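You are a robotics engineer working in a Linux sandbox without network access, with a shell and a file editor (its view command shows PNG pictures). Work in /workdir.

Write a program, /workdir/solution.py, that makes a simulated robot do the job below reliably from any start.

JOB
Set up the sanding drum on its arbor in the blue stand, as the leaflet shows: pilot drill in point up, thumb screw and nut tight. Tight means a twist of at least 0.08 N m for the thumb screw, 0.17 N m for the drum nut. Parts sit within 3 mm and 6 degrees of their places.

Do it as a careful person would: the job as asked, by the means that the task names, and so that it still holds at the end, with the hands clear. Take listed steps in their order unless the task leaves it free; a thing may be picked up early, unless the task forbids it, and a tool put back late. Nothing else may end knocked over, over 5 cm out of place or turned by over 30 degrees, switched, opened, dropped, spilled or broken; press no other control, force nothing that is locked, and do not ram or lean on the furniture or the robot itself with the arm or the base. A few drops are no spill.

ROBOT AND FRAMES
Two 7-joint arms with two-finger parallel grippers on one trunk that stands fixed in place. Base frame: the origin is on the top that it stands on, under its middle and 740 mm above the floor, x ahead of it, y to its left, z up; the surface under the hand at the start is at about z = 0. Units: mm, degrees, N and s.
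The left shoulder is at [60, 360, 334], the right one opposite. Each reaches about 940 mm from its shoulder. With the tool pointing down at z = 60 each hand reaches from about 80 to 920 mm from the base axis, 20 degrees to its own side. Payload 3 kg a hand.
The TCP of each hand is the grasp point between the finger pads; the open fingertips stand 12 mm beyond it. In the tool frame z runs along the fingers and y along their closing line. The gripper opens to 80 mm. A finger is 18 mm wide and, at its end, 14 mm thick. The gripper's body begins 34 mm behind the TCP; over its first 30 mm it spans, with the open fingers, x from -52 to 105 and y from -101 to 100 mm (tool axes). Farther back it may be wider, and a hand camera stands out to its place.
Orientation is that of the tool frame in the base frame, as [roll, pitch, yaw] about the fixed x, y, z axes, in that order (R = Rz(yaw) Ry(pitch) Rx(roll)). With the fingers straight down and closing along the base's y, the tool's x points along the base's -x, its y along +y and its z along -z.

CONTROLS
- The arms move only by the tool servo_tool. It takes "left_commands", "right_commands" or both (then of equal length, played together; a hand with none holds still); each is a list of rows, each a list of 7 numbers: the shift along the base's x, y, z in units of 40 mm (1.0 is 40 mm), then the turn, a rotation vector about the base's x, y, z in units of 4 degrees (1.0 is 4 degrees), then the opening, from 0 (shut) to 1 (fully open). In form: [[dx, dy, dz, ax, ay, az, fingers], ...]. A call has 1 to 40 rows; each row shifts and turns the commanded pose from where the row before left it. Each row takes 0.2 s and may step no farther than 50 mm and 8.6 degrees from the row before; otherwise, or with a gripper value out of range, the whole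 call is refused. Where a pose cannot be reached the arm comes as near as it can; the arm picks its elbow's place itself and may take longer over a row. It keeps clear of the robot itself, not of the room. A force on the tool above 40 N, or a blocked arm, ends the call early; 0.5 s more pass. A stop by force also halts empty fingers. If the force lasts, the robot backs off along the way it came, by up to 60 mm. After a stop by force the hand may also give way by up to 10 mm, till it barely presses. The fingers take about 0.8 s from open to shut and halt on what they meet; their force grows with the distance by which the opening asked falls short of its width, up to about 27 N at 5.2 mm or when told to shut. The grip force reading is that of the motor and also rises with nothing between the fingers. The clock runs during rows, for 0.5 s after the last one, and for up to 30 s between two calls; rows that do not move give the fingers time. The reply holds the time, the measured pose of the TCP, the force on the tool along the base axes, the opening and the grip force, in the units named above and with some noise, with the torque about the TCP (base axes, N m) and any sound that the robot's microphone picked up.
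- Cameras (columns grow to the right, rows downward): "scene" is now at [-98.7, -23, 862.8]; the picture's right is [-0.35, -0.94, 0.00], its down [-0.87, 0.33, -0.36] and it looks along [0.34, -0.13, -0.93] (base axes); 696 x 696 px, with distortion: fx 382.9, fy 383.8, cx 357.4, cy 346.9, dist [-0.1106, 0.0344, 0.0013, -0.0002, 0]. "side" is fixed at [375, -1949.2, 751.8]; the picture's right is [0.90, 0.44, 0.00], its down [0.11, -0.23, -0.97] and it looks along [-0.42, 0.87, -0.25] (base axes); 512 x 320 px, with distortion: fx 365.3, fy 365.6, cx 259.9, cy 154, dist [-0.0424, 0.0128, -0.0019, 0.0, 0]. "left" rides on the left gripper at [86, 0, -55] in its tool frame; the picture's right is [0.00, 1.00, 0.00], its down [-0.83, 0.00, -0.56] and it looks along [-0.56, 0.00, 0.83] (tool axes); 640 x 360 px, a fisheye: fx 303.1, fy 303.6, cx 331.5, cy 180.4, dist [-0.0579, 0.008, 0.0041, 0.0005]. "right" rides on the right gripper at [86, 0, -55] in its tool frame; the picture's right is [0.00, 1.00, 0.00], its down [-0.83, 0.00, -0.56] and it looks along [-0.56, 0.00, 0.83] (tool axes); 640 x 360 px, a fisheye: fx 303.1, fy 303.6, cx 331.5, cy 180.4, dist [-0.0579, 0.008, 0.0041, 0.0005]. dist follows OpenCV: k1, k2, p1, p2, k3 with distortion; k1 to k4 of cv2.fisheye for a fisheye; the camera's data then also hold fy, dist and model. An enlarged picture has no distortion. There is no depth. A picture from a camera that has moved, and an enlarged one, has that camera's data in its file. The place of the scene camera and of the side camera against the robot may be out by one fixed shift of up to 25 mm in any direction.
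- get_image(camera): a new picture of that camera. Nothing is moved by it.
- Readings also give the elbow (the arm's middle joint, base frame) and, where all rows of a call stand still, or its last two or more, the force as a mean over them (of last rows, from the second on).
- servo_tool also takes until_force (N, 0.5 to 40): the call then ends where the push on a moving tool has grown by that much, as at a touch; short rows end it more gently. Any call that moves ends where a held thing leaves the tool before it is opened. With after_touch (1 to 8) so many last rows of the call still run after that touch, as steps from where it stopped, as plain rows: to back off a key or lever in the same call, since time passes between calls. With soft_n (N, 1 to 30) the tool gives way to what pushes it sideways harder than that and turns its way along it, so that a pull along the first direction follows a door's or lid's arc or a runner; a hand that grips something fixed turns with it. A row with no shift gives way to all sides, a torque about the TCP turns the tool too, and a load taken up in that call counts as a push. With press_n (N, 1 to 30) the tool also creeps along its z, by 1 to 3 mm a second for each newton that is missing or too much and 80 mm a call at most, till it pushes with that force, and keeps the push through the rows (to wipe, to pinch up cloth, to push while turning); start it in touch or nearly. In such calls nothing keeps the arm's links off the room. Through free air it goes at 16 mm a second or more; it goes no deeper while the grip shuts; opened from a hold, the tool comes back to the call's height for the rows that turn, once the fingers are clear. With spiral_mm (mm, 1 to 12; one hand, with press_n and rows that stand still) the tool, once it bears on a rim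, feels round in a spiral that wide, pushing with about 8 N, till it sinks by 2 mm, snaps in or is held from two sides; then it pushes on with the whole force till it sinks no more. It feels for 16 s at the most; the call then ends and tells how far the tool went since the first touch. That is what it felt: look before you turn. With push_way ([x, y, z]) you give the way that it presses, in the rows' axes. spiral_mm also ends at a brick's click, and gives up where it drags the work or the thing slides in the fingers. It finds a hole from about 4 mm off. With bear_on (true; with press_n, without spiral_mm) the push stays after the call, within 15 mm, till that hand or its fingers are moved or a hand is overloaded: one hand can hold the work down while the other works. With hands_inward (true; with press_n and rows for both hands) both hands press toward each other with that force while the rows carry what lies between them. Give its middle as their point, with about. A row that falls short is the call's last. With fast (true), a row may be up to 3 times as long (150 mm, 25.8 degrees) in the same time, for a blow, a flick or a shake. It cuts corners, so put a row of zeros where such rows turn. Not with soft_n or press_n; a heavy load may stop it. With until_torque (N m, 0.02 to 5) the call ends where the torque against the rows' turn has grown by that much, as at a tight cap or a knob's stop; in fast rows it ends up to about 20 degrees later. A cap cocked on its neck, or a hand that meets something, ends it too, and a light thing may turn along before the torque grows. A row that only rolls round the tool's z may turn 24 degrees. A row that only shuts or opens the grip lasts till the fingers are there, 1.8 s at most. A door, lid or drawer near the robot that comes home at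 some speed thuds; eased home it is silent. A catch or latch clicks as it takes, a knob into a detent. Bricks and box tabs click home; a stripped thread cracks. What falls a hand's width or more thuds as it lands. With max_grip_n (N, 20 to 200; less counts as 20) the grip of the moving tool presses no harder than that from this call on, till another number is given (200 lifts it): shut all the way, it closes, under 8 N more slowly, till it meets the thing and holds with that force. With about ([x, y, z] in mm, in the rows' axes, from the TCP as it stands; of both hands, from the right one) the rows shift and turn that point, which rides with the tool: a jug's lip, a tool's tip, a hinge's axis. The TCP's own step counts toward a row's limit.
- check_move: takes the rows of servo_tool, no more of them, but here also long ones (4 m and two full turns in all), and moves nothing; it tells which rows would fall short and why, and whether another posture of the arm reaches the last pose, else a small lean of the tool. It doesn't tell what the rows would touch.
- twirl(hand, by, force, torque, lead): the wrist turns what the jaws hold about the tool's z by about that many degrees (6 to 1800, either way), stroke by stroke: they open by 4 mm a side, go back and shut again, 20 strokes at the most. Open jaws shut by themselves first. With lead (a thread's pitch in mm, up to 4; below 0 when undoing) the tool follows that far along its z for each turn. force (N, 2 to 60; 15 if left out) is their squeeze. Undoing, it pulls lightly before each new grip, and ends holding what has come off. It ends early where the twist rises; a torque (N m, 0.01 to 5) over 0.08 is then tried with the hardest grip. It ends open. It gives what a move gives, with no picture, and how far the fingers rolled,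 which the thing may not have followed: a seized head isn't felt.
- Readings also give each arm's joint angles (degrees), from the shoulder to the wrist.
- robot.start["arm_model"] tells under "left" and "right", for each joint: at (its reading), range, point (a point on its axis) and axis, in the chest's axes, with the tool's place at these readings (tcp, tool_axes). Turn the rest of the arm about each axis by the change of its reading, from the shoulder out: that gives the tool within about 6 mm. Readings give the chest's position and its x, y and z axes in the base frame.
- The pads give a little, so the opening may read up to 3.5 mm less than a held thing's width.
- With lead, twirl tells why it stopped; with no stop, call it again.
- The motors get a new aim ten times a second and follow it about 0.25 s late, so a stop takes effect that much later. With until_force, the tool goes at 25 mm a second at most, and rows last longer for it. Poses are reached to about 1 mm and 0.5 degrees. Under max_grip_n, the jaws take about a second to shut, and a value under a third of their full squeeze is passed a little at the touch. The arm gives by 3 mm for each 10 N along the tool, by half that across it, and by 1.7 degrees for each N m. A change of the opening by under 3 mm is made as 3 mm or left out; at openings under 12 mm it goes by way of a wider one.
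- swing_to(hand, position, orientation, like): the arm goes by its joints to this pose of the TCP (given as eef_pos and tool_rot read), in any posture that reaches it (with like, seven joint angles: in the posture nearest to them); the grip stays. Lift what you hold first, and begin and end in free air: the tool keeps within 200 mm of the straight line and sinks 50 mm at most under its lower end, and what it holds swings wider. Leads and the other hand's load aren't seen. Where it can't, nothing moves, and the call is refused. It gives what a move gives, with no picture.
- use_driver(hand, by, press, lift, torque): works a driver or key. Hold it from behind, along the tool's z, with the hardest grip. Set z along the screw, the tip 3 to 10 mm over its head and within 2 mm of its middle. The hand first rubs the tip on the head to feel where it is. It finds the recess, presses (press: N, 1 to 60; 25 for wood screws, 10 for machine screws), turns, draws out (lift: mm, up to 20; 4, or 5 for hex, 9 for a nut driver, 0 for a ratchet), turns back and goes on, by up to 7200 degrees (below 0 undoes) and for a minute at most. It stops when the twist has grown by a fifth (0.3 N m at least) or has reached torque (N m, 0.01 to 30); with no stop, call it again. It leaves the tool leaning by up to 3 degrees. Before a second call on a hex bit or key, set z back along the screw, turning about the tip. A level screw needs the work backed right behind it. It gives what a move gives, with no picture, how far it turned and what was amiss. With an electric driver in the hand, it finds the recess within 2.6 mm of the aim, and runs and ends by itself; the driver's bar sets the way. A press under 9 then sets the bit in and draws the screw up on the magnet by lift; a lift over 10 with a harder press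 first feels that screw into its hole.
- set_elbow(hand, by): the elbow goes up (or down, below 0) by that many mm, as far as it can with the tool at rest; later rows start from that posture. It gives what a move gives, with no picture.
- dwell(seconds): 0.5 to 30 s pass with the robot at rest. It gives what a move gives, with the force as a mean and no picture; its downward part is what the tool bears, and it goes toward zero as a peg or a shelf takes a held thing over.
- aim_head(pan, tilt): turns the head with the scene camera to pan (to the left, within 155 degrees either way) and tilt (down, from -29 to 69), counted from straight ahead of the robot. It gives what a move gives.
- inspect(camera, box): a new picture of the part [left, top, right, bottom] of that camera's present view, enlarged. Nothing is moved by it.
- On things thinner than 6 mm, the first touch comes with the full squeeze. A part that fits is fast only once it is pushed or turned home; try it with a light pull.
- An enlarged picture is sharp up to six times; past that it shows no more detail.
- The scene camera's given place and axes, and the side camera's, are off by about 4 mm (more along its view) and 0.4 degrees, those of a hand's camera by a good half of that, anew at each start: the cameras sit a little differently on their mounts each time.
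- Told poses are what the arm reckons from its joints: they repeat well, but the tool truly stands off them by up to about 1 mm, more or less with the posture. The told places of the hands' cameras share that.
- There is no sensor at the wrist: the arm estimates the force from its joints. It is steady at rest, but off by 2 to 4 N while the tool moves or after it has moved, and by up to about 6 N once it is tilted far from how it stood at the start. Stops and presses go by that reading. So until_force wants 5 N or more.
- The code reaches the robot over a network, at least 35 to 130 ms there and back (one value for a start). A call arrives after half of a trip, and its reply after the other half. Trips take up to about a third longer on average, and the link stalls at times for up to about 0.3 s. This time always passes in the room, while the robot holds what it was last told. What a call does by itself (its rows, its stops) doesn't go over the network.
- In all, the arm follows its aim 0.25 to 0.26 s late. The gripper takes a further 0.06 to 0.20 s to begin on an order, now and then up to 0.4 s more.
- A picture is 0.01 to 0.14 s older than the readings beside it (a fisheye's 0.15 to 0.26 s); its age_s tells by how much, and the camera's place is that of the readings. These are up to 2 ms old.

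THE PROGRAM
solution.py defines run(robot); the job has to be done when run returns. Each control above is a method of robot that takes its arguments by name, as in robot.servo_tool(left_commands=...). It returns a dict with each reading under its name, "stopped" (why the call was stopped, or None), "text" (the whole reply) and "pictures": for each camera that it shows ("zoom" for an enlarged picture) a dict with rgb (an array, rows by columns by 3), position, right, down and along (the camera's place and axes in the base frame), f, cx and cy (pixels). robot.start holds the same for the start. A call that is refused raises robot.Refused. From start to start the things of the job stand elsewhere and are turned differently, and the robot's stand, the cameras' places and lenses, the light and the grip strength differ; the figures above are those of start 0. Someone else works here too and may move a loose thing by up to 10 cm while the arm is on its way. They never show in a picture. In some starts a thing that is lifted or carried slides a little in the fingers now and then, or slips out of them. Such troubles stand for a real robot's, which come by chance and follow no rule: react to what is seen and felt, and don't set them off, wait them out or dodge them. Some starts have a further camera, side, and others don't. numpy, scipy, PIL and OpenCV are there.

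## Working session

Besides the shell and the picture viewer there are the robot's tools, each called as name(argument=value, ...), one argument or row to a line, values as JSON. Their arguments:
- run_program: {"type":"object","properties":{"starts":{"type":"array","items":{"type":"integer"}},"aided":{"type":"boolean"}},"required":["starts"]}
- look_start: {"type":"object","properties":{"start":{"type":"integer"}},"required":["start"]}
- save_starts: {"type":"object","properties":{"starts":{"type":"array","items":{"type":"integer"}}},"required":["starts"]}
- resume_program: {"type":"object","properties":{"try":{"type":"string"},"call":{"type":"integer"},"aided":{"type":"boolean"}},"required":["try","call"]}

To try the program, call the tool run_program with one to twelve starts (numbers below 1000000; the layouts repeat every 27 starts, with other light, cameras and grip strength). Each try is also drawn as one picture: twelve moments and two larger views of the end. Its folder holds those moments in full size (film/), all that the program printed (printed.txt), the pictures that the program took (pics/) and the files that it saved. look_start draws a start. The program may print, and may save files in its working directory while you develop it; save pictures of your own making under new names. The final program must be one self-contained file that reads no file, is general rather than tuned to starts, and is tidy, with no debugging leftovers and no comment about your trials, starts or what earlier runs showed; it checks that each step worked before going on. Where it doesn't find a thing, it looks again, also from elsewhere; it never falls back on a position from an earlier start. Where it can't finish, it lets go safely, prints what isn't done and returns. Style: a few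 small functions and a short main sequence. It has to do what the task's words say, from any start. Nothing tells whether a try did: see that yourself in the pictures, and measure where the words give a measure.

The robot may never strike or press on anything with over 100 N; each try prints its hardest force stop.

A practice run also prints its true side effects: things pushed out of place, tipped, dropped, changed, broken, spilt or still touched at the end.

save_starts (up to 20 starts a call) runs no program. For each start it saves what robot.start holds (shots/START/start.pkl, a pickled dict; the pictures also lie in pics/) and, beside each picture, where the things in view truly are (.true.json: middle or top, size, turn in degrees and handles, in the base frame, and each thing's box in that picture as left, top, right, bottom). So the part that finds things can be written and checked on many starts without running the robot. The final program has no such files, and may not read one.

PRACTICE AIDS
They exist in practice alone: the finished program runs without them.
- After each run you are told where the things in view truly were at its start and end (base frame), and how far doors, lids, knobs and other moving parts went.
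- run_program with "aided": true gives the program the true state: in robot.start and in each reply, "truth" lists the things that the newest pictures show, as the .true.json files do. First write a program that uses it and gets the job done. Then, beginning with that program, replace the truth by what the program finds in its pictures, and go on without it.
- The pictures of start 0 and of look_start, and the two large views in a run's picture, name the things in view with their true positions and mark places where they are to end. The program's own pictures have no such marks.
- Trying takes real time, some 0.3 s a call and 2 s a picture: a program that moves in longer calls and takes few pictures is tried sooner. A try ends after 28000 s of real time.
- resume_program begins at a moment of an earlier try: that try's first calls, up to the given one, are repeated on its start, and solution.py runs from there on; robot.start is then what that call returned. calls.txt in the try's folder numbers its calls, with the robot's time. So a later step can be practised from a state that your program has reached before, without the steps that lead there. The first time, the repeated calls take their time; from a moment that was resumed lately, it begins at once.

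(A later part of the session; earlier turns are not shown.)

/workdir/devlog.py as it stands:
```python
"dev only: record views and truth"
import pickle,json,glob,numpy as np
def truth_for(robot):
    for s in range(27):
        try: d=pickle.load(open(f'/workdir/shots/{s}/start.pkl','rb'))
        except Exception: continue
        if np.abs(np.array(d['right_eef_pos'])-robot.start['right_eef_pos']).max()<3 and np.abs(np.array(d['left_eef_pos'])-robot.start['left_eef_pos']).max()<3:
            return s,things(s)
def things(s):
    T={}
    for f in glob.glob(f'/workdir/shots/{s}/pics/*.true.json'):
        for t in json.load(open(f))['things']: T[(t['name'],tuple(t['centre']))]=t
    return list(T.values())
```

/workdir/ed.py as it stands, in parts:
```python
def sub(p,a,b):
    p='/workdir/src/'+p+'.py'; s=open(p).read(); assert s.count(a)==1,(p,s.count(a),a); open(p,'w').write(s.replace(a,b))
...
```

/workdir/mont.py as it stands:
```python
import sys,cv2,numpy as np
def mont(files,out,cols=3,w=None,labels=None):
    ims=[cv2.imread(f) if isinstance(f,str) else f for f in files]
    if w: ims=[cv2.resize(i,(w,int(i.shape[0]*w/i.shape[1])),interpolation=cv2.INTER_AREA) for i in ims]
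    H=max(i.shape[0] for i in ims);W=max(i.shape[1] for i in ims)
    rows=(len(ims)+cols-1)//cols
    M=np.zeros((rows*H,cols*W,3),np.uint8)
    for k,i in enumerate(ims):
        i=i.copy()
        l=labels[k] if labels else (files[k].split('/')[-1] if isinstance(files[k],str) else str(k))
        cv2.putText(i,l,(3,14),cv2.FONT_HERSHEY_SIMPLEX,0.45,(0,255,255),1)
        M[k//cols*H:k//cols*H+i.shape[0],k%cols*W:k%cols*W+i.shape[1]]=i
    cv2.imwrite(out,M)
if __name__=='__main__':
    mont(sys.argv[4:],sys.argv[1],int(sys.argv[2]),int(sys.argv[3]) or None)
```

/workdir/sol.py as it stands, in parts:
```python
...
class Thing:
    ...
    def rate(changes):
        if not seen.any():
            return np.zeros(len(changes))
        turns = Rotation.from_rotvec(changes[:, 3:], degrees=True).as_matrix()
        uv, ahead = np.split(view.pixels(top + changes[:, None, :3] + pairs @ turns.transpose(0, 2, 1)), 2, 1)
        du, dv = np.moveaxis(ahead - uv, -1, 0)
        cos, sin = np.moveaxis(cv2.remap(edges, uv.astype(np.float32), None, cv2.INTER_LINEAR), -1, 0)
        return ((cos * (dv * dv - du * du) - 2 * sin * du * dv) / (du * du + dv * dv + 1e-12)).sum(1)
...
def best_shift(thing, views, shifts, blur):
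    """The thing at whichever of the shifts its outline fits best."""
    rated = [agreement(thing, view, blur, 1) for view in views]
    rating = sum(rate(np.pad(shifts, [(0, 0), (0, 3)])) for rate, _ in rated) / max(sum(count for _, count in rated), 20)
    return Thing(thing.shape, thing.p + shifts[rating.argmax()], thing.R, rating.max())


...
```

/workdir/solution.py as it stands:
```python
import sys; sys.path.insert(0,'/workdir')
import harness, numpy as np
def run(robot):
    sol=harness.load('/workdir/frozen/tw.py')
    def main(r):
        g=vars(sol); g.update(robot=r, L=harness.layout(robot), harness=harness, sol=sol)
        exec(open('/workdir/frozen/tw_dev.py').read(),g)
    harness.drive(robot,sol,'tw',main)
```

```bash
cd /workdir && cat src/f_steps.py; cat cand.py; cat st.py; cat ed.py; cat mk.sh
```

```text
# ---------------------------------------------------------------- the job

# The leaflet's steps: each part, and its height over the arbor's lower end.
STEPS = [(ARBOR, 0), (DRILL, 34), (SCREW, 42), (WIDE_WASHER, 58.5), (RING, 61.5), (RING, 73.5), (RING, 85.5), (SLEEVE, 61.5),
         (BRASS_WASHER, 97.5), (NUT, 100.5)]
ARBOR_SEAT, HOLE_HEIGHT, DRILL_POINT = 55, 42, 144
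STACKED = WIDE_WASHER, RING, SLEEVE, BRASS_WASHER
TIGHT = {SCREW: 0.08, NUT: 0.17}
STROKE = {SCREW: 40, NUT: 80}


def side_hole(arbor, yaw=0):
    return Thing(SIDE_HOLE, arbor.at(HOLE_HEIGHT), arbor.R @ turn(Z, yaw) @ turn(Y, 90))


def hole_contrast(hole, view):
    """How much brighter the lower half of the ring round the hole is than both the hole and the hub."""
    if not view.shows(hole.at(13), 60) or abs(wrap(bearing(hole.R[:, 2]) - bearing(view.origin - hole.p))) > 52:
        return np.nan
    angle = np.radians(np.arange(-100, 101, 5))
    arcs = [np.c_[r * np.cos(a), r * np.sin(a), np.sqrt(out ** 2 - (r * np.sin(a)) ** 2)]
            for r, a, out in ((4.1, angle, 13.6), (1.2, angle, 13), (7, 0.7 * angle, 13))]
    points = np.array(arcs)[:, None] + np.outer([-0.7, 0.2, 1.1], X)[:, None]
    u, v = np.moveaxis(view.pixels(hole.p + points @ hole.R.T).round().astype(int), -1, 0)
    ring, core, hub = colours(view.rgb[v, u])[..., 0]
    return np.minimum(ring - [core, hub], 0.45).mean(-1).min(0).max()


def turn_to_hole(bench, arbor, side=None, looks=5):
    """Looks round the arbor for its side hole and turns its x axis there, or else to the side least seen; tells which."""
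    views, contrast = [], np.zeros(180)
    while len(views) < looks and contrast.max() < 0.2:
        views.append(bench.view(arbor.at(HOLE_HEIGHT), 28, views, apart=75, slope=35, side=None if views else side))
        seen = fit(arbor, views[-1:], [0.7, 0.7, 0, 0, 0, 0])
        contrast = np.fmax(contrast, [hole_contrast(side_hole(seen, yaw), views[-1]) for yaw in range(0, 360, 2)])
        log('hole', contrast.max(), wrap(2 * contrast.argmax() + bearing(arbor.R[:, 0])), seen)
    unseen = np.min([abs(wrap(np.arange(0, 360, 2) - bearing((view.origin - arbor.p) @ arbor.R))) for view in views], 0)
    clear = contrast.max() >= 0.2
    arbor.R = arbor.spun(2 * gaussian_filter1d(contrast ** 3 if clear else contrast + unseen / 400, 4, mode="wrap").argmax()).R
    return clear


def goal_of(bench, shape, seat):
    """Where a part belongs, what holds it there, and how far along its axis it is clear of that."""
    if shape is ARBOR:
        return Thing(ARBOR, bench.stand.at(ARBOR_SEAT), bench.stand.R), bench.stand, 36
    spindle = Thing(SPINDLE, at_height(bench.mounted[0].p, ARBOR_SEAT), bench.stand.R)
    if shape is SCREW:
        return Thing(SCREW, side_hole(spindle).at(3), side_hole(spindle).R), side_hole(spindle), 18
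    return Thing(shape, spindle.at(seat)), spindle, 86 if shape is DRILL else DRILL_POINT + 4 - seat


def deepest(held, goal, holder):
    """How far over its goal the fingers have to leave a part, so that they stay clear of the stand and the drill's point."""
    if held.shape in (ARBOR, DRILL, SCREW):
        return 2.5 if held.shape is SCREW else -1.5
    upright = -held.R[2, 2]
    return max(holder.at(DRILL_POINT)[2] - (33 - 3 * np.sqrt(max(1 - upright ** 2, 0)) + held.p[2]) / upright - goal.p[2], 0)


def plan(bench, thing, goal):
    """The best hold for taking the thing to its goal, and its cost."""
    if thing.shape is ARBOR:
        return plan_grip(bench, thing, goal, np.where(YAWS % 60, np.inf, 8 * (YAWS > 0)))
    return plan_grip(bench, thing, goal, stroke=STROKE.get(thing.shape, 0))


def clear_the_stand(bench):
    """Finds the parts, and sets aside those that would be hard to get at with the arbor and the drill in the stand."""
    bench.survey()
    for thing in [thing for thing in bench.loose if thing.shape not in (ARBOR, *IN_BLOCK)]:
        later = bench.imagine(without=[other for other in bench.loose if other is not thing])
        later.mounted = [Thing(DRUM, bench.stand.at(ARBOR_SEAT))]
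        cost = plan(later, thing, Thing(thing.shape, bench.stand.at(160)))[1]
        if cost > 13 and cost > 5 + plan_grip(bench, thing, spot_for(bench, thing.shape))[1] and thing in bench.loose:
            set_aside(bench, uncover(bench, thing))


def covers(bench, thing):
    return [other for other in bench.loose if other.at(other.shape.height)[2] > thing.at(thing.shape.height)[2] - 3
            and other is not thing and not thing.fallen and norm((other.p - thing.p)[:2]) < other.shape.radius + thing.shape.radius - 4]


def uncover(bench, thing):
    for cover in covers(bench, thing):
        set_aside(bench, cover)
    return thing


def choose(bench, goal):
    """The loose part for the goal that lies freest; if there is none, it may be under another, or at the goal already."""
    if bench.all(goal.shape):
        return uncover(bench, min(bench.all(goal.shape), key=lambda one: len(covers(bench, one)) - one.match))
    for thing in [thing for thing in bench.loose if thing.shape.height < 5 < thing.p[2] and goal.shape.height < 15]:
        set_aside(bench, thing)
    bench.decoys, bench.placed = [], goal
    raise Failed(f"no {goal.shape.name} was found")


def make_room(bench, thing, goal):
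    """Sets aside the part that keeps the hand from the thing or its goal, or else the thing itself, for a better hold."""
    others = [other for other in bench.loose if other is not thing and other.shape not in IN_BLOCK]
    for other in sorted(others, key=lambda one: min(norm(one.p - thing.p), norm(one.p - goal.p))):
        if plan(bench.imagine(without=[other]), thing, goal)[0]:
            return set_aside(bench, other)
    set_aside(bench, max(others, key=lambda one: one.shape.height) if thing.shape in IN_BLOCK else thing)


def fetch(bench, goal):
    """Picks up the part that belongs at the goal, and returns the goal turned to suit the hand."""
    for _ in range(5):
        thing = choose(bench, goal)
        if thing.fallen:
            set_aside(bench, thing)
            continue
        if thing.p[2] < 40:
            examine(bench, thing)
            if goal.shape is ARBOR:
                bench.hole_seen = turn_to_hole(bench, thing)
        held, _ = plan(bench, thing, goal)
        if held:
            pick(bench, thing, held)
            risks = place_risks(bench, bench.hand.held, goal, STROKE.get(goal.shape, 0))
            risks = np.minimum(risks, 99) + (np.where(YAWS % 60, np.inf, 8 * (YAWS > 0)) if goal.shape is ARBOR else 0)
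            log('place risks', risks.min(), YAWS[risks.argmin()], (risks < 99).sum())
            if risks.min() < 99 and is_square(bench.hand):
                return goal.spun(YAWS[risks.argmin()])
            put_down(bench)
        else:
            make_room(bench, thing, goal)
    raise Failed(f"there is no room to take the {goal.shape.name} to its place")


def aim(bench, goal, holder, height):
    """Lines the held thing up so high over its goal, going by a last look at it and at the holder; returns the true goal."""
    hand = bench.hand
    bench.go(*lookout(hand.held, goal, height + 8))
    check_hold(hand)
    seen = fit(holder, [hand.look(holder.at(holder.shape.height), 12 + holder.shape.radius)], [1.2, 1.2, 0, 0, 0, 0], holder.R)
    log('holder', seen, seen.p - holder.p)
    if seen.match > 0.18:
        goal = goal.moved(seen.p - holder.p)
    hand.move(*tool_for(hand.held, goal, height + 8), rest=0)
    hand.settle(*tool_for(hand.held, goal, height))
    return goal


def put_in(bench, place, holder, clear):
    """Fetches a part and slides it to its place, with a new aim if it catches early; returns the goal as the hand sees it."""
    hand, shape, goal = bench.hand, place.shape, fetch(bench, place)
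    twists = [sign * angle for angle in range(5, 31, 5) for sign in (1, -1) if shape is ARBOR]
    for _ in range(3):
        aimed = aim(bench, goal, holder, clear)
        bench.placed = place
        if shape in (*STACKED, NUT):
            mouth = tool_for(hand.held, aimed, (shape.height if shape is SLEEVE else holder.at(SPINDLE.height)[2] - goal.p[2]) + 2)
            if hand.feel_to(*mouth) < 2:
                hand.settle(*mouth)
        if slide_in(hand, aimed, deepest(hand.held, aimed, holder), {ARBOR: 8, DRILL: 12, SCREW: 4, NUT: 9}.get(shape, 6), twists):
            return aimed
        if is_threaded(bench):
            break
        hand.feel_to(hand.p + (clear - gap_to(hand, aimed)) * aimed.R[:, 2])
        bench.placed = None
    raise Failed(f"the {shape.name} does not go into its place")


def press_down(bench, holder):
    """Pushes a part that has caught on the spindle down with both fingertips."""
    hand, goal = bench.hand, Thing(FINGERTIPS, holder.at(90))
    costs = np.array([place_risks(bench, held_at(FINGERTIPS, 0, lean), goal) + abs(lean) / 4 for lean in LEANS])
    lean, yaw = np.unravel_index(costs.argmin(), costs.shape)
    tips, goal = held_at(FINGERTIPS, 0, LEANS[lean]), goal.spun(YAWS[yaw])
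    hand.opening = opening_for(FINGERTIPS)
    bench.go(*tool_for(tips, goal, 75))
    hand.settle(*tool_for(tips, goal, 60))
    for force in (8, 20):
        short = hand.feel_to(*tool_for(tips, goal, deepest(tips, goal, holder)), force=force)
        log('pressed', short)
    hand.move(*tool_for(tips, goal, 75), step=15)


def take_again(bench, goal, holder):
    """Takes hold of a part that is on its way into place, and pushes it on; returns the goal turned to suit the hand."""
    caught = bench.placed
    height = max((caught.p - goal.p) @ goal.R[:, 2], deepest(held_at(goal.shape, 0, 0), goal, holder))
    thing = Thing(goal.shape, goal.at(height), goal.R @ turn(Z, bearing(caught.R[:, 0] @ goal.R)), caught.match)
    held, _ = plan_grip(bench.imagine(without=bench.assembly()), thing, thing, np.where(YAWS, np.inf, 0), STROKE.get(goal.shape, 0))
    if not held:
        raise Failed(f"the {goal.shape.name} cannot be gripped again")
    take_hold(bench, thing, held)
    goal = Thing(goal.shape, goal.p, (bench.hand.R @ bench.hand.held.R))
    slide_in(bench.hand, goal, deepest(bench.hand.held, goal, holder), 9)
    return goal


def screw_home(bench, goal, lowest):
    """Turns the held thing clockwise, stroke by stroke and pushing lightly, until its twist measures tight.

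    The knob then slips between the pads, and the nut's corners force them apart, which takes twice the twist that it needs."""
    hand, shape, height = bench.hand, goal.shape, gap_to(bench.hand, goal)
    free = place_risks(bench, hand.held, goal) < 9
    back, forth = (10 * sign * max(np.argmin([*np.roll(free, -(sign < 0))[::sign][:10], False]) - 1, 3) for sign in (1, -1))

    def arc(first, last, height):
        angles = np.linspace(first, last, int(abs(last - first) / 7.5) + 2)
        return [tool_for(hand.held, goal.spun(angle), height) for angle in angles]
    bench.follow(arc(0, back, height))
    start, twists = back, [0, 0, 0]
    for stroke in range(70):
        end = forth + 10 * (stroke % 4 if shape is NUT else 0)
        poses = arc(start, end, height)
        ease = [tool_for(hand.held, goal.spun(end + angle), height) for angle in (4, 2.5, 1.5, 0.7, 0)]
        if hand.play([0, *arc(start, end + 7, height - 1.5), *ease], start=poses[0], rest=0, max_grip_n=40):
            hand.grip(opening_for(shape) - 3)
            hand.settle(*poses[0])
            continue
        loaded, width = hand.torque, hand.width
        hand.grip(opening_for(shape) - 3)
        twists.append((loaded - hand.torque) @ goal.R[:, 2])
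        log('stroke', stroke, start, end, 'twist', twists[-1], width, hand.held.moved(hand.p, hand.R).p - goal.p)
        if np.mean(twists[-4:]) > 1.3 * TIGHT[shape] or shape is NUT and width > HOLDS[NUT][0] + 1.4:
            return True
        start = end + max((back - end) // 60, 1) * 60 if shape is NUT else back
        height = max(height - 0.5, lowest)
        bench.follow(arc(end, start, height), start=poses[-1], rest=0)
    raise Failed(f"the {shape.name} does not get tight")


def look_for(bench, goal, clear):
    """Looks from two sides for the part at its goal or on its way there; None if it is not there."""
    shape, axis = goal.shape, goal.R[:, 2]
    if shape is DRILL:
        thing, heights = Thing(DRILL_END, goal.p), np.zeros(1)
    else:
        thing, heights = goal, np.arange(-14 if shape is RING else -4, clear, 0.5)
    middle = thing.at(min(heights.mean(), 15) + thing.shape.outside[:, 1].mean())
    views = bench.views(middle, 18 + thing.shape.size, slope=35)
    tries = []
    for one in [thing.spun(angle) for angle in (range(0, 60, 10) if shape is NUT else [0])]:
        rating = sum(agreement(one, view, 0.4, 1)[0](np.pad(np.outer(heights, axis), [(0, 0), (0, 3)])) for view in views)
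        tries.append((rating.max(), one.moved(heights[rating.argmax()] * axis)))
    seen = fit(max(tries, key=lambda one: one[0])[1], views, [0.7, 0.7, 0.7 * (shape is not DRILL), 0.7, 0.7, 3 * (shape is NUT)], goal.R)
    log('confirm', seen, (seen.p - goal.p) @ goal.R)
    if seen.match > 0.18 and (seen.p - goal.p) @ axis > -2.5:
        return seen


def faces_right(bench, arbor):
    """Whether the seated arbor's side hole faces the hand that is to turn the thumb screw."""
    clear = turn_to_hole(bench, arbor, bench.stand.R[:, 0], 1 if bench.hole_seen else 5)
    turned = 60 * round(bearing(arbor.R[:, 0] @ bench.stand.R) / 60) * (clear or not bench.hole_seen)
    arbor.R, bench.hole_seen = bench.stand.R @ turn(Z, turned), clear or bench.hole_seen
    return turned == 0


def is_home(thing, place, holder):
    """Whether a part is in its place, or so far down the spindle that the next ones will push it there."""
    sunk = thing.shape in STACKED and thing.at(thing.shape.height)[2] < holder.at(102)[2]
    return sunk or (thing.p - place.p) @ place.R[:, 2] < 2


def mount(bench, shape, seat):
    """One step of the leaflet, checked by looking, and tried anew after each mishap."""
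    place, holder, clear = goal_of(bench, shape, seat)
    bench.tried, lost, tight = [], False, False
    for _ in range(14):
        try:
            if bench.placed:
                bench.placed = look_for(bench, place, clear)
                lost = not bench.placed
            if bench.placed and is_home(bench.placed, place, holder) and (tight or shape not in TIGHT):
                if shape is not ARBOR or faces_right(bench, bench.placed):
                    bench.mounted, bench.placed = [*bench.mounted, bench.placed], None
                    return
                bench.loose, bench.placed = [*bench.loose, bench.placed], None
            if lost:
                bench.survey()
                lost = False
            if bench.placed and shape in STACKED:
                press_down(bench, holder)
                continue
            goal = take_again(bench, place, holder) if bench.placed else put_in(bench, place, holder, clear)
            tight = shape in TIGHT and screw_home(bench, goal, deepest(bench.hand.held, goal, holder))
            let_go(bench)
        except Failed as failure:
            print("Trying again:", failure)
            back_off(bench)
            lost = not bench.placed
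    raise Failed(f"the {shape.name} could not be mounted")


def centre_arbor(bench):
    """Tightening the nut leaves the arbor at one end of its play in the socket; a grip on the thumb screw turns it back."""
    hand, held, goal = bench.hand, held_at(SCREW, 0, 0), goal_of(bench, SCREW, 0)[0]
    take_hold(bench, goal, held)
    hand.settle(*tool_for(held, goal))
    let_go(bench)
    seen = fit(goal, [hand.look(goal.at(19), 24)], [0, 1, 0.3, 0, 0, 0], goal.R)
    log('centred', seen, (seen.p - goal.p) @ goal.R)
    if abs((seen.p - goal.p) @ goal.R[:, 1]) > 1.2:
        raise Failed("the arbor stands askew in its socket")


def insist(step, bench):
    """Does a step, and tries it anew after a mishap."""
    for tries_left in (3, 2, 1, 0):
        try:
            return step(bench)
        except Failed as failure:
            if not tries_left:
                raise
            print("Trying again:", failure)
            back_off(bench)


def park_left(robot):
    """Takes the left hand out of the right one's way."""
    p, R = pose_in(robot.start, "left")
    robot.servo_tool(left_commands=rows_through([(p, R), *line((p, R), (np.array([400.0, 330, 400]), R))], FULL_OPENING))
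    swing(robot, "left", np.array([130.0, 800, 400]), down(80), [-80, -10, 0, 125, 0, 65, 0])


def run(robot):
    park_left(robot)
    bench = Bench(Hand(robot))
    try:
        bench.hand.move(np.array([400, bench.hand.p[1], 380]))
        insist(clear_the_stand, bench)
        for shape, seat in STEPS:
            mount(bench, shape, seat)
        insist(centre_arbor, bench)
        print("The sanding drum is set up.")
    except Failed as failure:
        back_off(bench)
        print(f"Stopped: {failure}. Not done:", ", ".join(shape.name for shape in PARTS[len(bench.mounted):]) or "centring the arbor")
    with suppress(Failed):
        bench.go(*bench.overhead(np.array([400, -450, 0]), down(0)))
"candidates of all shapes in logged surveys -> data/cand_*.pkl"
from st import *
def truth_of(V):
    T={}
    for v in V:
        for t in v.truth: T[(t['name'],tuple(t['centre']))]=t
    return list(T.values())
def each(name,most=3):
    b=state(states(name)[1]); S=surveys(name)
    for V in S:
        for v in V: v.correct(b.hand.mount)
    return b,S
if __name__=='__main__':
  for name in sys.argv[1:]:
    b,S=each(name); out=[]; first=Survey(S[0]); first.layers={}
    for k in sorted({0,*list(range(1,len(S)))[:2],len(S)-1}):
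        s=Survey(S[k])
        for shape in FLOORS:
            if shape is STAND or k and shape in (SLEEVE,NUT,ARBOR): continue
            sc=np.array([np.mean([s.circles(r,f+z) for r,z in LOOKS[shape][0]],0) for f in FLOORS[shape]]); fl=np.array(FLOORS[shape])[sc.argmax(0)]; sc=sc.max(0)
            G=[Thing(shape,at_height(BENCH[c],fl[c]),match=sc[c]) for c in peaks(sc,.15)]
            for r,g in enumerate([g for g in G if s.off_colour(g)<.2][:14 if 'washer' in shape.name else 8]):
                t=refit(g,s.showing(g)); out.append((k,shape.name,'up',r,g.p,g.R,g.match,t.p,t.R,t.match))
        if k:
            for shape in RESTS:
                for r,g in enumerate([g for g in s.fallen(shape,first) if s.off_colour(g)<.2][:3]):
                    t=refit(g,s.showing(g)); out.append((k,shape.name,'fallen',r,g.p,g.R,g.match,t.p,t.R,t.match))
        for v in S[k]: v.fields={}
    pickle.dump(out,open(f'data/cand_{name}.pkl','wb')); print(name,len(S),len(out),flush=True)
"offline: load a bench checkpoint"
from off import *
import sol,sys
sys.modules['sol']=sol
def state(name):
    b=pickle.load(open(f'/workdir/logs/{name}.state','rb')); shapes={s.name:s for s in vars(sol).values() if isinstance(s,Shape)}
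    for t in b.loose+b.mounted+b.decoys+[b.stand]: t.shape=DRILL if t in b.loose and t.shape.name=='pilot drill' else shapes[t.shape.name]
    return b
def why(b,t,n=3):
    P=b.obstacles([t]); rows=[]; sh=t.shape; o=opening_for(sh); B=hand_boxes(o)
    for lean in LEANS:
        for yaw in range(0,360,5):
            h=held_at(sh,yaw,lean); p,R=tool_for(h,t); g=gaps(P,p,R,B)+[8,8,0,0,0]; w,f,j=posture(p,R); r=np.r_[g,headroom(p,R,B[2:])+5,arm_gap(P,p,R,w,f)]
            rows.append((min(r.min()-8.5,(170.5-j[3])*3,j[5]-5,(145-abs(j[6]+45)),10*(headroom(p,R,B[:1])+.2)),lean,yaw,r.round(),np.round(j),round(headroom(p,R,B[:1]),1),h))
    rows.sort(key=lambda r:-r[0]); print(sh.name,t.p,round(t.tilt,1),'n>0',sum(r[0]>0 for r in rows))
    for r in rows[:n]: print('   ',round(r[0],1),*r[1:-1],round(pick_risk(b,t,r[-1],P),1))

def states(name):
    import glob
    return sorted((f[14:-6] for f in glob.glob(f'/workdir/logs/{name}_c*.state')),key=lambda s:int(s.split('_c')[-1]))
def sub(p,a,b):
    p='/workdir/src/'+p+'.py'; s=open(p).read(); assert s.count(a)==1,(p,s.count(a),a); open(p,'w').write(s.replace(a,b))
def fn(p,name,new,indent=''):
    "replace a whole function"
    import re
    p='/workdir/src/'+p+'.py'; s=open(p).read()
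    m=re.search(r'^'+indent+r'def '+name+r'\(.*?(?=^'+indent+r'(?:def |class |@|# ---)|^\S|\Z)' if indent else r'^def '+name+r'\(.*?\n(?=^\S|\Z)',s,re.S|re.M); assert m,name
    tail='\n'*(len(m.group(0))-len(m.group(0).rstrip('\n')))
    open(p,'w').write(s[:m.start()]+(new.strip('\n')+tail if new else '')+s[m.end():])
# usage: sh mk.sh TAG  -> dev solution.py running a frozen copy of the sources
cd /workdir; python3 -c "
import glob
open('sol.py','w').write('\n\n'.join(open(f).read().rstrip('\n')+'\n' for f in sorted(glob.glob('src/[a-z]_*.py'))))"
mkdir -p frozen; cp sol.py frozen/$1.py; python3 -m pyflakes sol.py 2>/dev/null
cat > solution.py <<EOF
import sys; sys.path.insert(0,'/workdir')
import harness
def run(robot):
    harness.drive(robot,harness.load('/workdir/frozen/$1.py'),'$1')
EOF
```

```bash
cd /workdir && cat > /tmp/e.py <<'EOF'
from ed import *
sub('b_shapes','''    rating = sum(rate(np.pad(shifts, [(0, 0), (0, 3)])) for rate, _ in rated) / max(sum(count for _, count in rated), 20)
''','''    rating = sum((rate(np.pad(shifts, [(0, 0), (0, 3)])) for rate, _ in rated), np.zeros(len(shifts)))
    rating /= max(sum(count for _, count in rated), 20)
''')
EOF
python3 /tmp/e.py; sh mk.sh h0; ls logs | grep -E "^g1.*txt"; cat harness.py; cat off.py; ls logs/*.pkl | head -80
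```

```text
g1_1.txt
g1_11.txt
g1_12.txt
g1_14.txt
g1_15.txt
g1_16.txt
g1_2.txt
g1_5.txt
g1_8.txt
g1_9.txt
"dev only: runs sol.py with logging to /workdir/logs/<id>.txt and views to .pkl"
import sys,time,pickle,os,traceback,glob,importlib.util
import numpy as np,cv2
np.set_printoptions(precision=2,suppress=True,linewidth=250)
def layout(robot):
    for f in glob.glob('/workdir/shots/*/start.pkl'):
        d=pickle.load(open(f,'rb'))
        if np.abs(np.array(d['right_eef_pos'])-robot.start['right_eef_pos']).max()<3 and np.abs(np.array(d['left_eef_pos'])-robot.start['left_eef_pos']).max()<3:
            return int(f.split('/')[-2])
    return 'x%d'%robot.start['right_eef_pos'][0]
def load(path):
    spec=importlib.util.spec_from_file_location('sol',path); sol=importlib.util.module_from_spec(spec); sys.modules['sol']=sol; spec.loader.exec_module(sol); return sol
def drive(robot,sol,tag,main=None):
    os.makedirs('/workdir/logs',exist_ok=True)
    base=f'/workdir/logs/{tag}_{layout(robot)}'
    while os.path.exists(base+'.txt'): base+='b'
    out=open(base+'.txt','w',buffering=1); pk=open(base+'.pkl','wb'); S=dict(t=0,n=0,truth=[],calls=0,reply=None); t0=time.time()
    class R:
        def __getattr__(s,k):
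            f=getattr(robot,k)
            if k in('start','Refused'): return f
            def g(**kw):
                S['calls']+=1; r=f(**kw)
                if r.get('truth'): S['truth']=r['truth']
                return r
            return g
    def fmt(x):
        if isinstance(x,sol.Thing):
            c=x.at(x.shape.height/2); s=f"<{x.shape.name.split()[-1]} {x.p.round(1)} t{x.tilt:.1f} m{x.match:.2f}"
            T=[t for t in S['truth'] if t['name']==x.shape.name or x.shape.name in('spindle','side hole') and t['name']=='sanding arbor']
            if x.shape.name=='pilot drill': c=x.at(55)
            if x.tilt>45: s+=f' y{sol.bearing(x.R[:,2]):.0f}'
            if x.shape.name=='side hole': c=x.p+[0,0,13]
            if T:
                t=min(T,key=lambda t:np.linalg.norm(c-t['centre'])); s+=f" err{(c-t['centre']).round(1)} T(t{t['tilt']} y{t['yaw']:.0f})"
            return s+'>'
        if isinstance(x,sol.Hand):
            T=[t for t in S['truth'] if x.held and t['name']==x.held.shape.name]
            if not T: return '-'
            t=min(T,key=lambda t:np.linalg.norm(x.p-t['centre'])); return f"TRUE{((t['centre']-x.p)@x.R).round(1)}"
        if isinstance(x,(float,np.floating)): return f'{x:.2f}'
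        if isinstance(x,(list,tuple)): return '['+' '.join(fmt(y) for y in x)+']'
        return str(x)
    def log(*a):
        if a[0]=='reply': S['t']=a[1]['t']; S['reply']=a[1]; return
        if a[0]=='view':
            v=a[1]; v.n=S['n']; S['n']+=1
            pickle.dump(('view',dict(v.__dict__,rgb=cv2.imencode('.jpg',v.rgb[...,::-1],[1,97])[1],truth=S['truth'],p=S['reply']['right_eef_pos'])),pk); pk.flush(); return
        if a[0] in('stopped','short','slid'): a=a+('F',np.array(S['reply']['right_wrist_force']),'M',np.array(S['reply']['right_ft_torque']))
        if a[0]=='short' and len(a)>6: a=a+(S['reply']['right_joint angles'],)
        out.write(f"{S['t']:.0f}s c{S['calls']} v{S['n']-1} "+' '.join(fmt(x) for x in a)+'\n')
        th=[(x.shape.name,x.p,x.R) for x in a if isinstance(x,sol.Thing)]
        if th: pickle.dump(('things',a[0],S['n']-1,th),pk); pk.flush()
    checkpoint(sol,S,base); sol.log=log; sol.print=lambda *a:(log('PRINT',*a),print(*a))
    try: (main or sol.run)(R())
    except BaseException: out.write(traceback.format_exc()); print(traceback.format_exc()[-300:])
    if S['truth']: log('FINAL',[f"{t['name'].split()[-1]}{t['centre']}" for t in S['truth'] if t['name'].split()[-1] in 'arbor drill screw washer ring sleeve nut'.split()])
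    log('END real',round(time.time()-t0),'cpu',round(time.process_time())); print(base)
def checkpoint(sol,S,base):
    "wrap the steps so that the bench is pickled before each"
    def wrap(name):
        f=getattr(sol,name)
        def g(bench,*a,**k):
            r,bench.hand.robot,l,bench.lanes=bench.hand.robot,None,bench.lanes,None
            fs,bench.first_survey=bench.first_survey,None
            pickle.dump(bench,open(f"{base}_c{S['calls']}.state",'wb')); bench.hand.robot,bench.lanes,bench.first_survey=r,l,fs
            if hasattr(first_survey,'base'): open(base+'.first','w').write(first_survey.base)
            sol.log('STEP',name,*[getattr(x,'name',x) for x in a if not callable(x)]); return f(bench,*a,**k)
        setattr(sol,name,g)
    sol.save=lambda bench:None
    for n in ('mount','clear_the_stand','save'): wrap(n)
def restore(robot,sol,path):
    class U(pickle.Unpickler):
        pass
    bench=pickle.load(open(path,'rb')); bench.hand.robot=robot
    shapes={s.name:s for s in vars(sol).values() if isinstance(s,sol.Shape)}
    for t in bench.loose+bench.mounted+bench.decoys+[bench.stand]: t.shape=sol.DRILL if t in bench.loose and t.shape.name=='pilot drill' else shapes[t.shape.name]
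    bench.lanes=sol.cycle([(320,-675),(390,-585),(360,-625)]); bench.hand.origin=None; bench.__dict__.setdefault('hole_seen',False)
    bench.__dict__.setdefault('homes',{}); bench.first_survey=first_survey(sol,path,bench.hand.mount)
    bench.hand.note(robot.dwell(seconds=0.5)); return bench
def first_survey(sol,path,mount):
    base=path.rsplit('_c',1)[0]; V=[]
    if os.path.exists(base+'.first'): base=open(base+'.first').read()
    with open(base+'.pkl','rb') as f:
        while len(V)<12:
            r=pickle.load(f)
            if r[0]=='view':
                d=r[1]; v=sol.View.__new__(sol.View); v.__dict__.update(d); v.rgb=np.ascontiguousarray(cv2.imdecode(d['rgb'],1)[...,::-1]); v.fields={}; v.correct(mount); V.append(v)
    first_survey.base=base
    return sol.Survey(V)
"dev only: load recorded views"
import sys; sys.path.insert(0,'/workdir'); sys.path.insert(0,'/workdir/src')
import pickle,cv2,numpy as np,importlib,time
from mont import mont
import devlog
np.set_printoptions(precision=2,suppress=True,linewidth=200)
def build():
    import glob
    src='\n\n'.join(open(f).read().rstrip('\n')+'\n' for f in sorted(glob.glob('/workdir/src/[a-z]_*.py')))
    open('/workdir/sol.py','w').write(src)
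if __name__=='__main__' or sys.argv[0].endswith('.py') and 'robot_link' not in sys.argv[0]: build()
from sol import *
def mk(d):
    a=d['told_axes']
    v=View(dict(f=d['f'],cx=d['middle'][0],cy=d['middle'][1],position=d['told_origin'],right=a[:,0],down=a[:,1],along=a[:,2],rgb=cv2.imdecode(d['rgb'],1)),d['tool'],np.zeros(6))
    for k in ('name','P','p','tag'):
        if k in d: setattr(v,k,d[k])
    return v
def load(s,pre='d1'):
    D=pickle.load(open(f'/workdir/data/{pre}_{s}.pkl','rb'))
    for k in ('survey','cal','close'):
        if k in D: D[k]=[mk(d) for d in D[k]]
    D['T']=devlog.things(s); return D
STARTS=[1,3,4,6,8,10,11,14,15]
def bgr(v): return np.ascontiguousarray(v.rgb[...,::-1])
def draw(v,things,size=None,zoom=1,gamma=0.8):
    im=(255*(bgr(v)/255.)**gamma).astype(np.uint8)
    if zoom!=1: im=cv2.resize(im,None,fx=zoom,fy=zoom,interpolation=cv2.INTER_CUBIC)
    for t in things:
        P,_=t.shape.outline((v.origin-t.p)@t.R)
        for u in (v.pixels(t.p+P@t.R.T)+.5)*zoom-.5: cv2.circle(im,(int(round(u[0]*16)),int(round(u[1]*16))),16,(0,255,0),-1,cv2.LINE_AA,4)
    if size:
        t=things[0]; u=v.pixels(t.at(t.shape.height*.7))*zoom; im=cv2.getRectSubPix(im,(size,size),(float(u[0]),float(u[1])))
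    return im
def tr(D,name): return [np.array(t['centre'],float) for t in D['T'] if t['name']==name]
def calib(D,verbose=False):
    S=tr(D,'pilot drill')[0]*[1,1,0]+[50,-195,0]
    for v in D['cal']: v.correct(np.zeros(6))
    ts=[fit(Thing(STAND,S,turn(Z,-90)),[v],[3,3,3,0,0,2]) for v in D['cal']]
    m,p=camera_mount(D['cal'],ts); res=[]
    for v,t in zip(D['cal'],ts):
        q=(t.at(85)-v.origin)@v.axes; v.correct(m); e=v.origin+v.axes@q-p-85*Z; s=unit(p+85*Z-v.origin)
        res.append((e@s,norm(e-(e@s)*s),t.match))
    for k in ('survey','close'):
        for v in D.get(k,[]): v.correct(m)
    D['mount']=m; D['stand']=p; res=np.array(res)
    if verbose: print(D['s'],m,(p-S)[:2],'range',res[:,0],'lat',res[:,1].max().round(2),'m',res[:,2].min().round(2))
SHAPES={s.name:s for s in globals().values() if isinstance(s,Shape)}
def logged(name):
    V={}; T=[]
    with open(f'/workdir/logs/{name}.pkl','rb') as f:
        while True:
            try: r=pickle.load(f)
            except Exception: break
            if r[0]=='view':
                d=r[1]; v=View.__new__(View); v.__dict__.update(d); v.rgb=np.ascontiguousarray(cv2.imdecode(d['rgb'],1)[...,::-1]); v.fields={}; V[d['n']]=v
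            else: T.append((r[1],r[2],[Thing(SHAPES[n],p,R) for n,p,R in r[3]]))
    return V,T

def surveys(name):
    "list of (views, truth) for each survey in a log"
    V=list(logged(name)[0].values()); out=[]; n=0
    while n<len(V):
        if abs(V[n].p[2]-375)<4 and n+11<len(V) and all(abs(V[k].p[2]-375)<4 for k in range(n,n+12)):
            out.append(V[n:n+12]); n+=12
        else: n+=1
    return out
def crop(views,p,r=45,size=240,things=()):
    v=max(views,key=lambda v:-np.abs(v.pixels(p)-np.array(v.rgb.shape[1::-1])/2).max())
    im=draw(v,things); u=v.pixels(p); h=int(r*v.f/norm(p-v.origin))
    return cv2.resize(cv2.getRectSubPix(im,(2*h,2*h),(float(u[0]),float(u[1]))),(size,size),interpolation=cv2.INTER_CUBIC)
logs/a1_2.pkl
logs/a2_2.pkl
logs/a3_2.pkl
logs/a4_2.pkl
logs/a5_x355.pkl
logs/a6_x354.pkl
logs/a7_x354.pkl
logs/a9_x354.pkl
logs/b1_x303.pkl
logs/b2_x355.pkl
logs/b3_x354.pkl
logs/c1_0.pkl
logs/c1_1.pkl
logs/c1_11.pkl
logs/c1_3.pkl
logs/c1_4.pkl
logs/c1_8.pkl
logs/c2_0.pkl
logs/c2_13.pkl
logs/c2_7.pkl
logs/c3_10.pkl
logs/c3_13.pkl
logs/c3_3.pkl
logs/c3_4.pkl
logs/c3_6.pkl
logs/c3_7.pkl
logs/d2_0.pkl
logs/d2_12.pkl
logs/d2_15.pkl
logs/d2_2.pkl
logs/d2_5.pkl
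logs/d2_8.pkl
logs/f1_x169.pkl
logs/f2_x280.pkl
logs/g1_1.pkl
logs/g1_11.pkl
logs/g1_12.pkl
logs/g1_14.pkl
logs/g1_15.pkl
logs/g1_16.pkl
logs/g1_2.pkl
logs/g1_5.pkl
logs/g1_8.pkl
logs/g1_9.pkl
logs/sw_x339.pkl
logs/sw_x353.pkl
logs/tw_x304.pkl
logs/tw_x304b.pkl
logs/tw_x304bb.pkl
logs/x1_10.pkl
logs/x1_7.pkl
logs/x2_0.pkl
```

```bash
cd /workdir && (OMP_NUM_THREADS=1 nohup python3 cand.py g1_8 g1_16 g1_1 g1_2 g1_5 > /tmp/c1.txt 2>&1 &) ; sleep 2; (OMP_NUM_THREADS=1 nohup python3 cand.py g1_14 g1_15 g1_11 g1_12 g1_9 > /tmp/c2.txt 2>&1 &); cat build.py; cat summ.py
```

```text
"python3 build.py: the self-contained solution.py, without the development log lines"
import glob,re,ast,subprocess
src='\n\n'.join(open(f).read().rstrip('\n')+'\n' for f in sorted(glob.glob('/workdir/src/[a-z]_*.py')))
src=src.replace('def log(*a): pass\n\n\n','')
src=''.join(l for l in src.splitlines(True) if not re.match(r'\s*log\(',l))
ast.parse(src); assert 'log(' not in src.replace('np.log(','')
open('/workdir/solution.py','w').write(src); open('/workdir/final.py','w').write(src)
print(len(src.splitlines()),'lines'); subprocess.run('python3 -m pyflakes /workdir/solution.py',shell=True)
"python3 summ.py TAG: one short block per log"
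import sys,glob,re
for f in sorted(glob.glob(f'/workdir/logs/{sys.argv[1]}_*.txt'),key=lambda f:(len(f),f)):
    L=open(f).read().split('\n'); out=[]; step='-'
    for i,l in enumerate(L):
        w=l.split()
        if len(w)<4: continue
        if w[3]=='STEP': step=''.join(x[:3] for x in w[5:] if not x[0].isdigit()) or 'clr'
        if w[3]=='PRINT' and 'set up' not in l: out.append(f"{w[0]} {w[1]} {w[2]} [{step}] "+re.sub(r'stopped in |\(right hand\)|the force on the tool|Trying again: |\(the readings.*|\(hand on.*','',' '.join(w[4:]))[:90])
        if w[3]=='put': out.append(f"{w[0]} [{step}] put down {w[5][1:]}")
        if l.startswith('Traceback'): out.append('CRASH '+' | '.join(x.strip() for x in L[i:] if x.startswith('  File') or x[:1].isalpha())[-260:])
    n=sum(' stroke ' in l for l in L)
    print(f.split('/')[-1][:-4],'DONE' if any('set up' in l for l in L) else 'NOT DONE',[l for l in L if l][-1][:60] if 'END' not in L[-2] else L[-2].split()[0],f"strokes {n} spirals {sum('twisted None' in l for l in L)} refused {sum('REFUSED' in l for l in L)}")
    for o in out[:int(sys.argv[2]) if len(sys.argv)>2 else 8]: print('    ',o)
```

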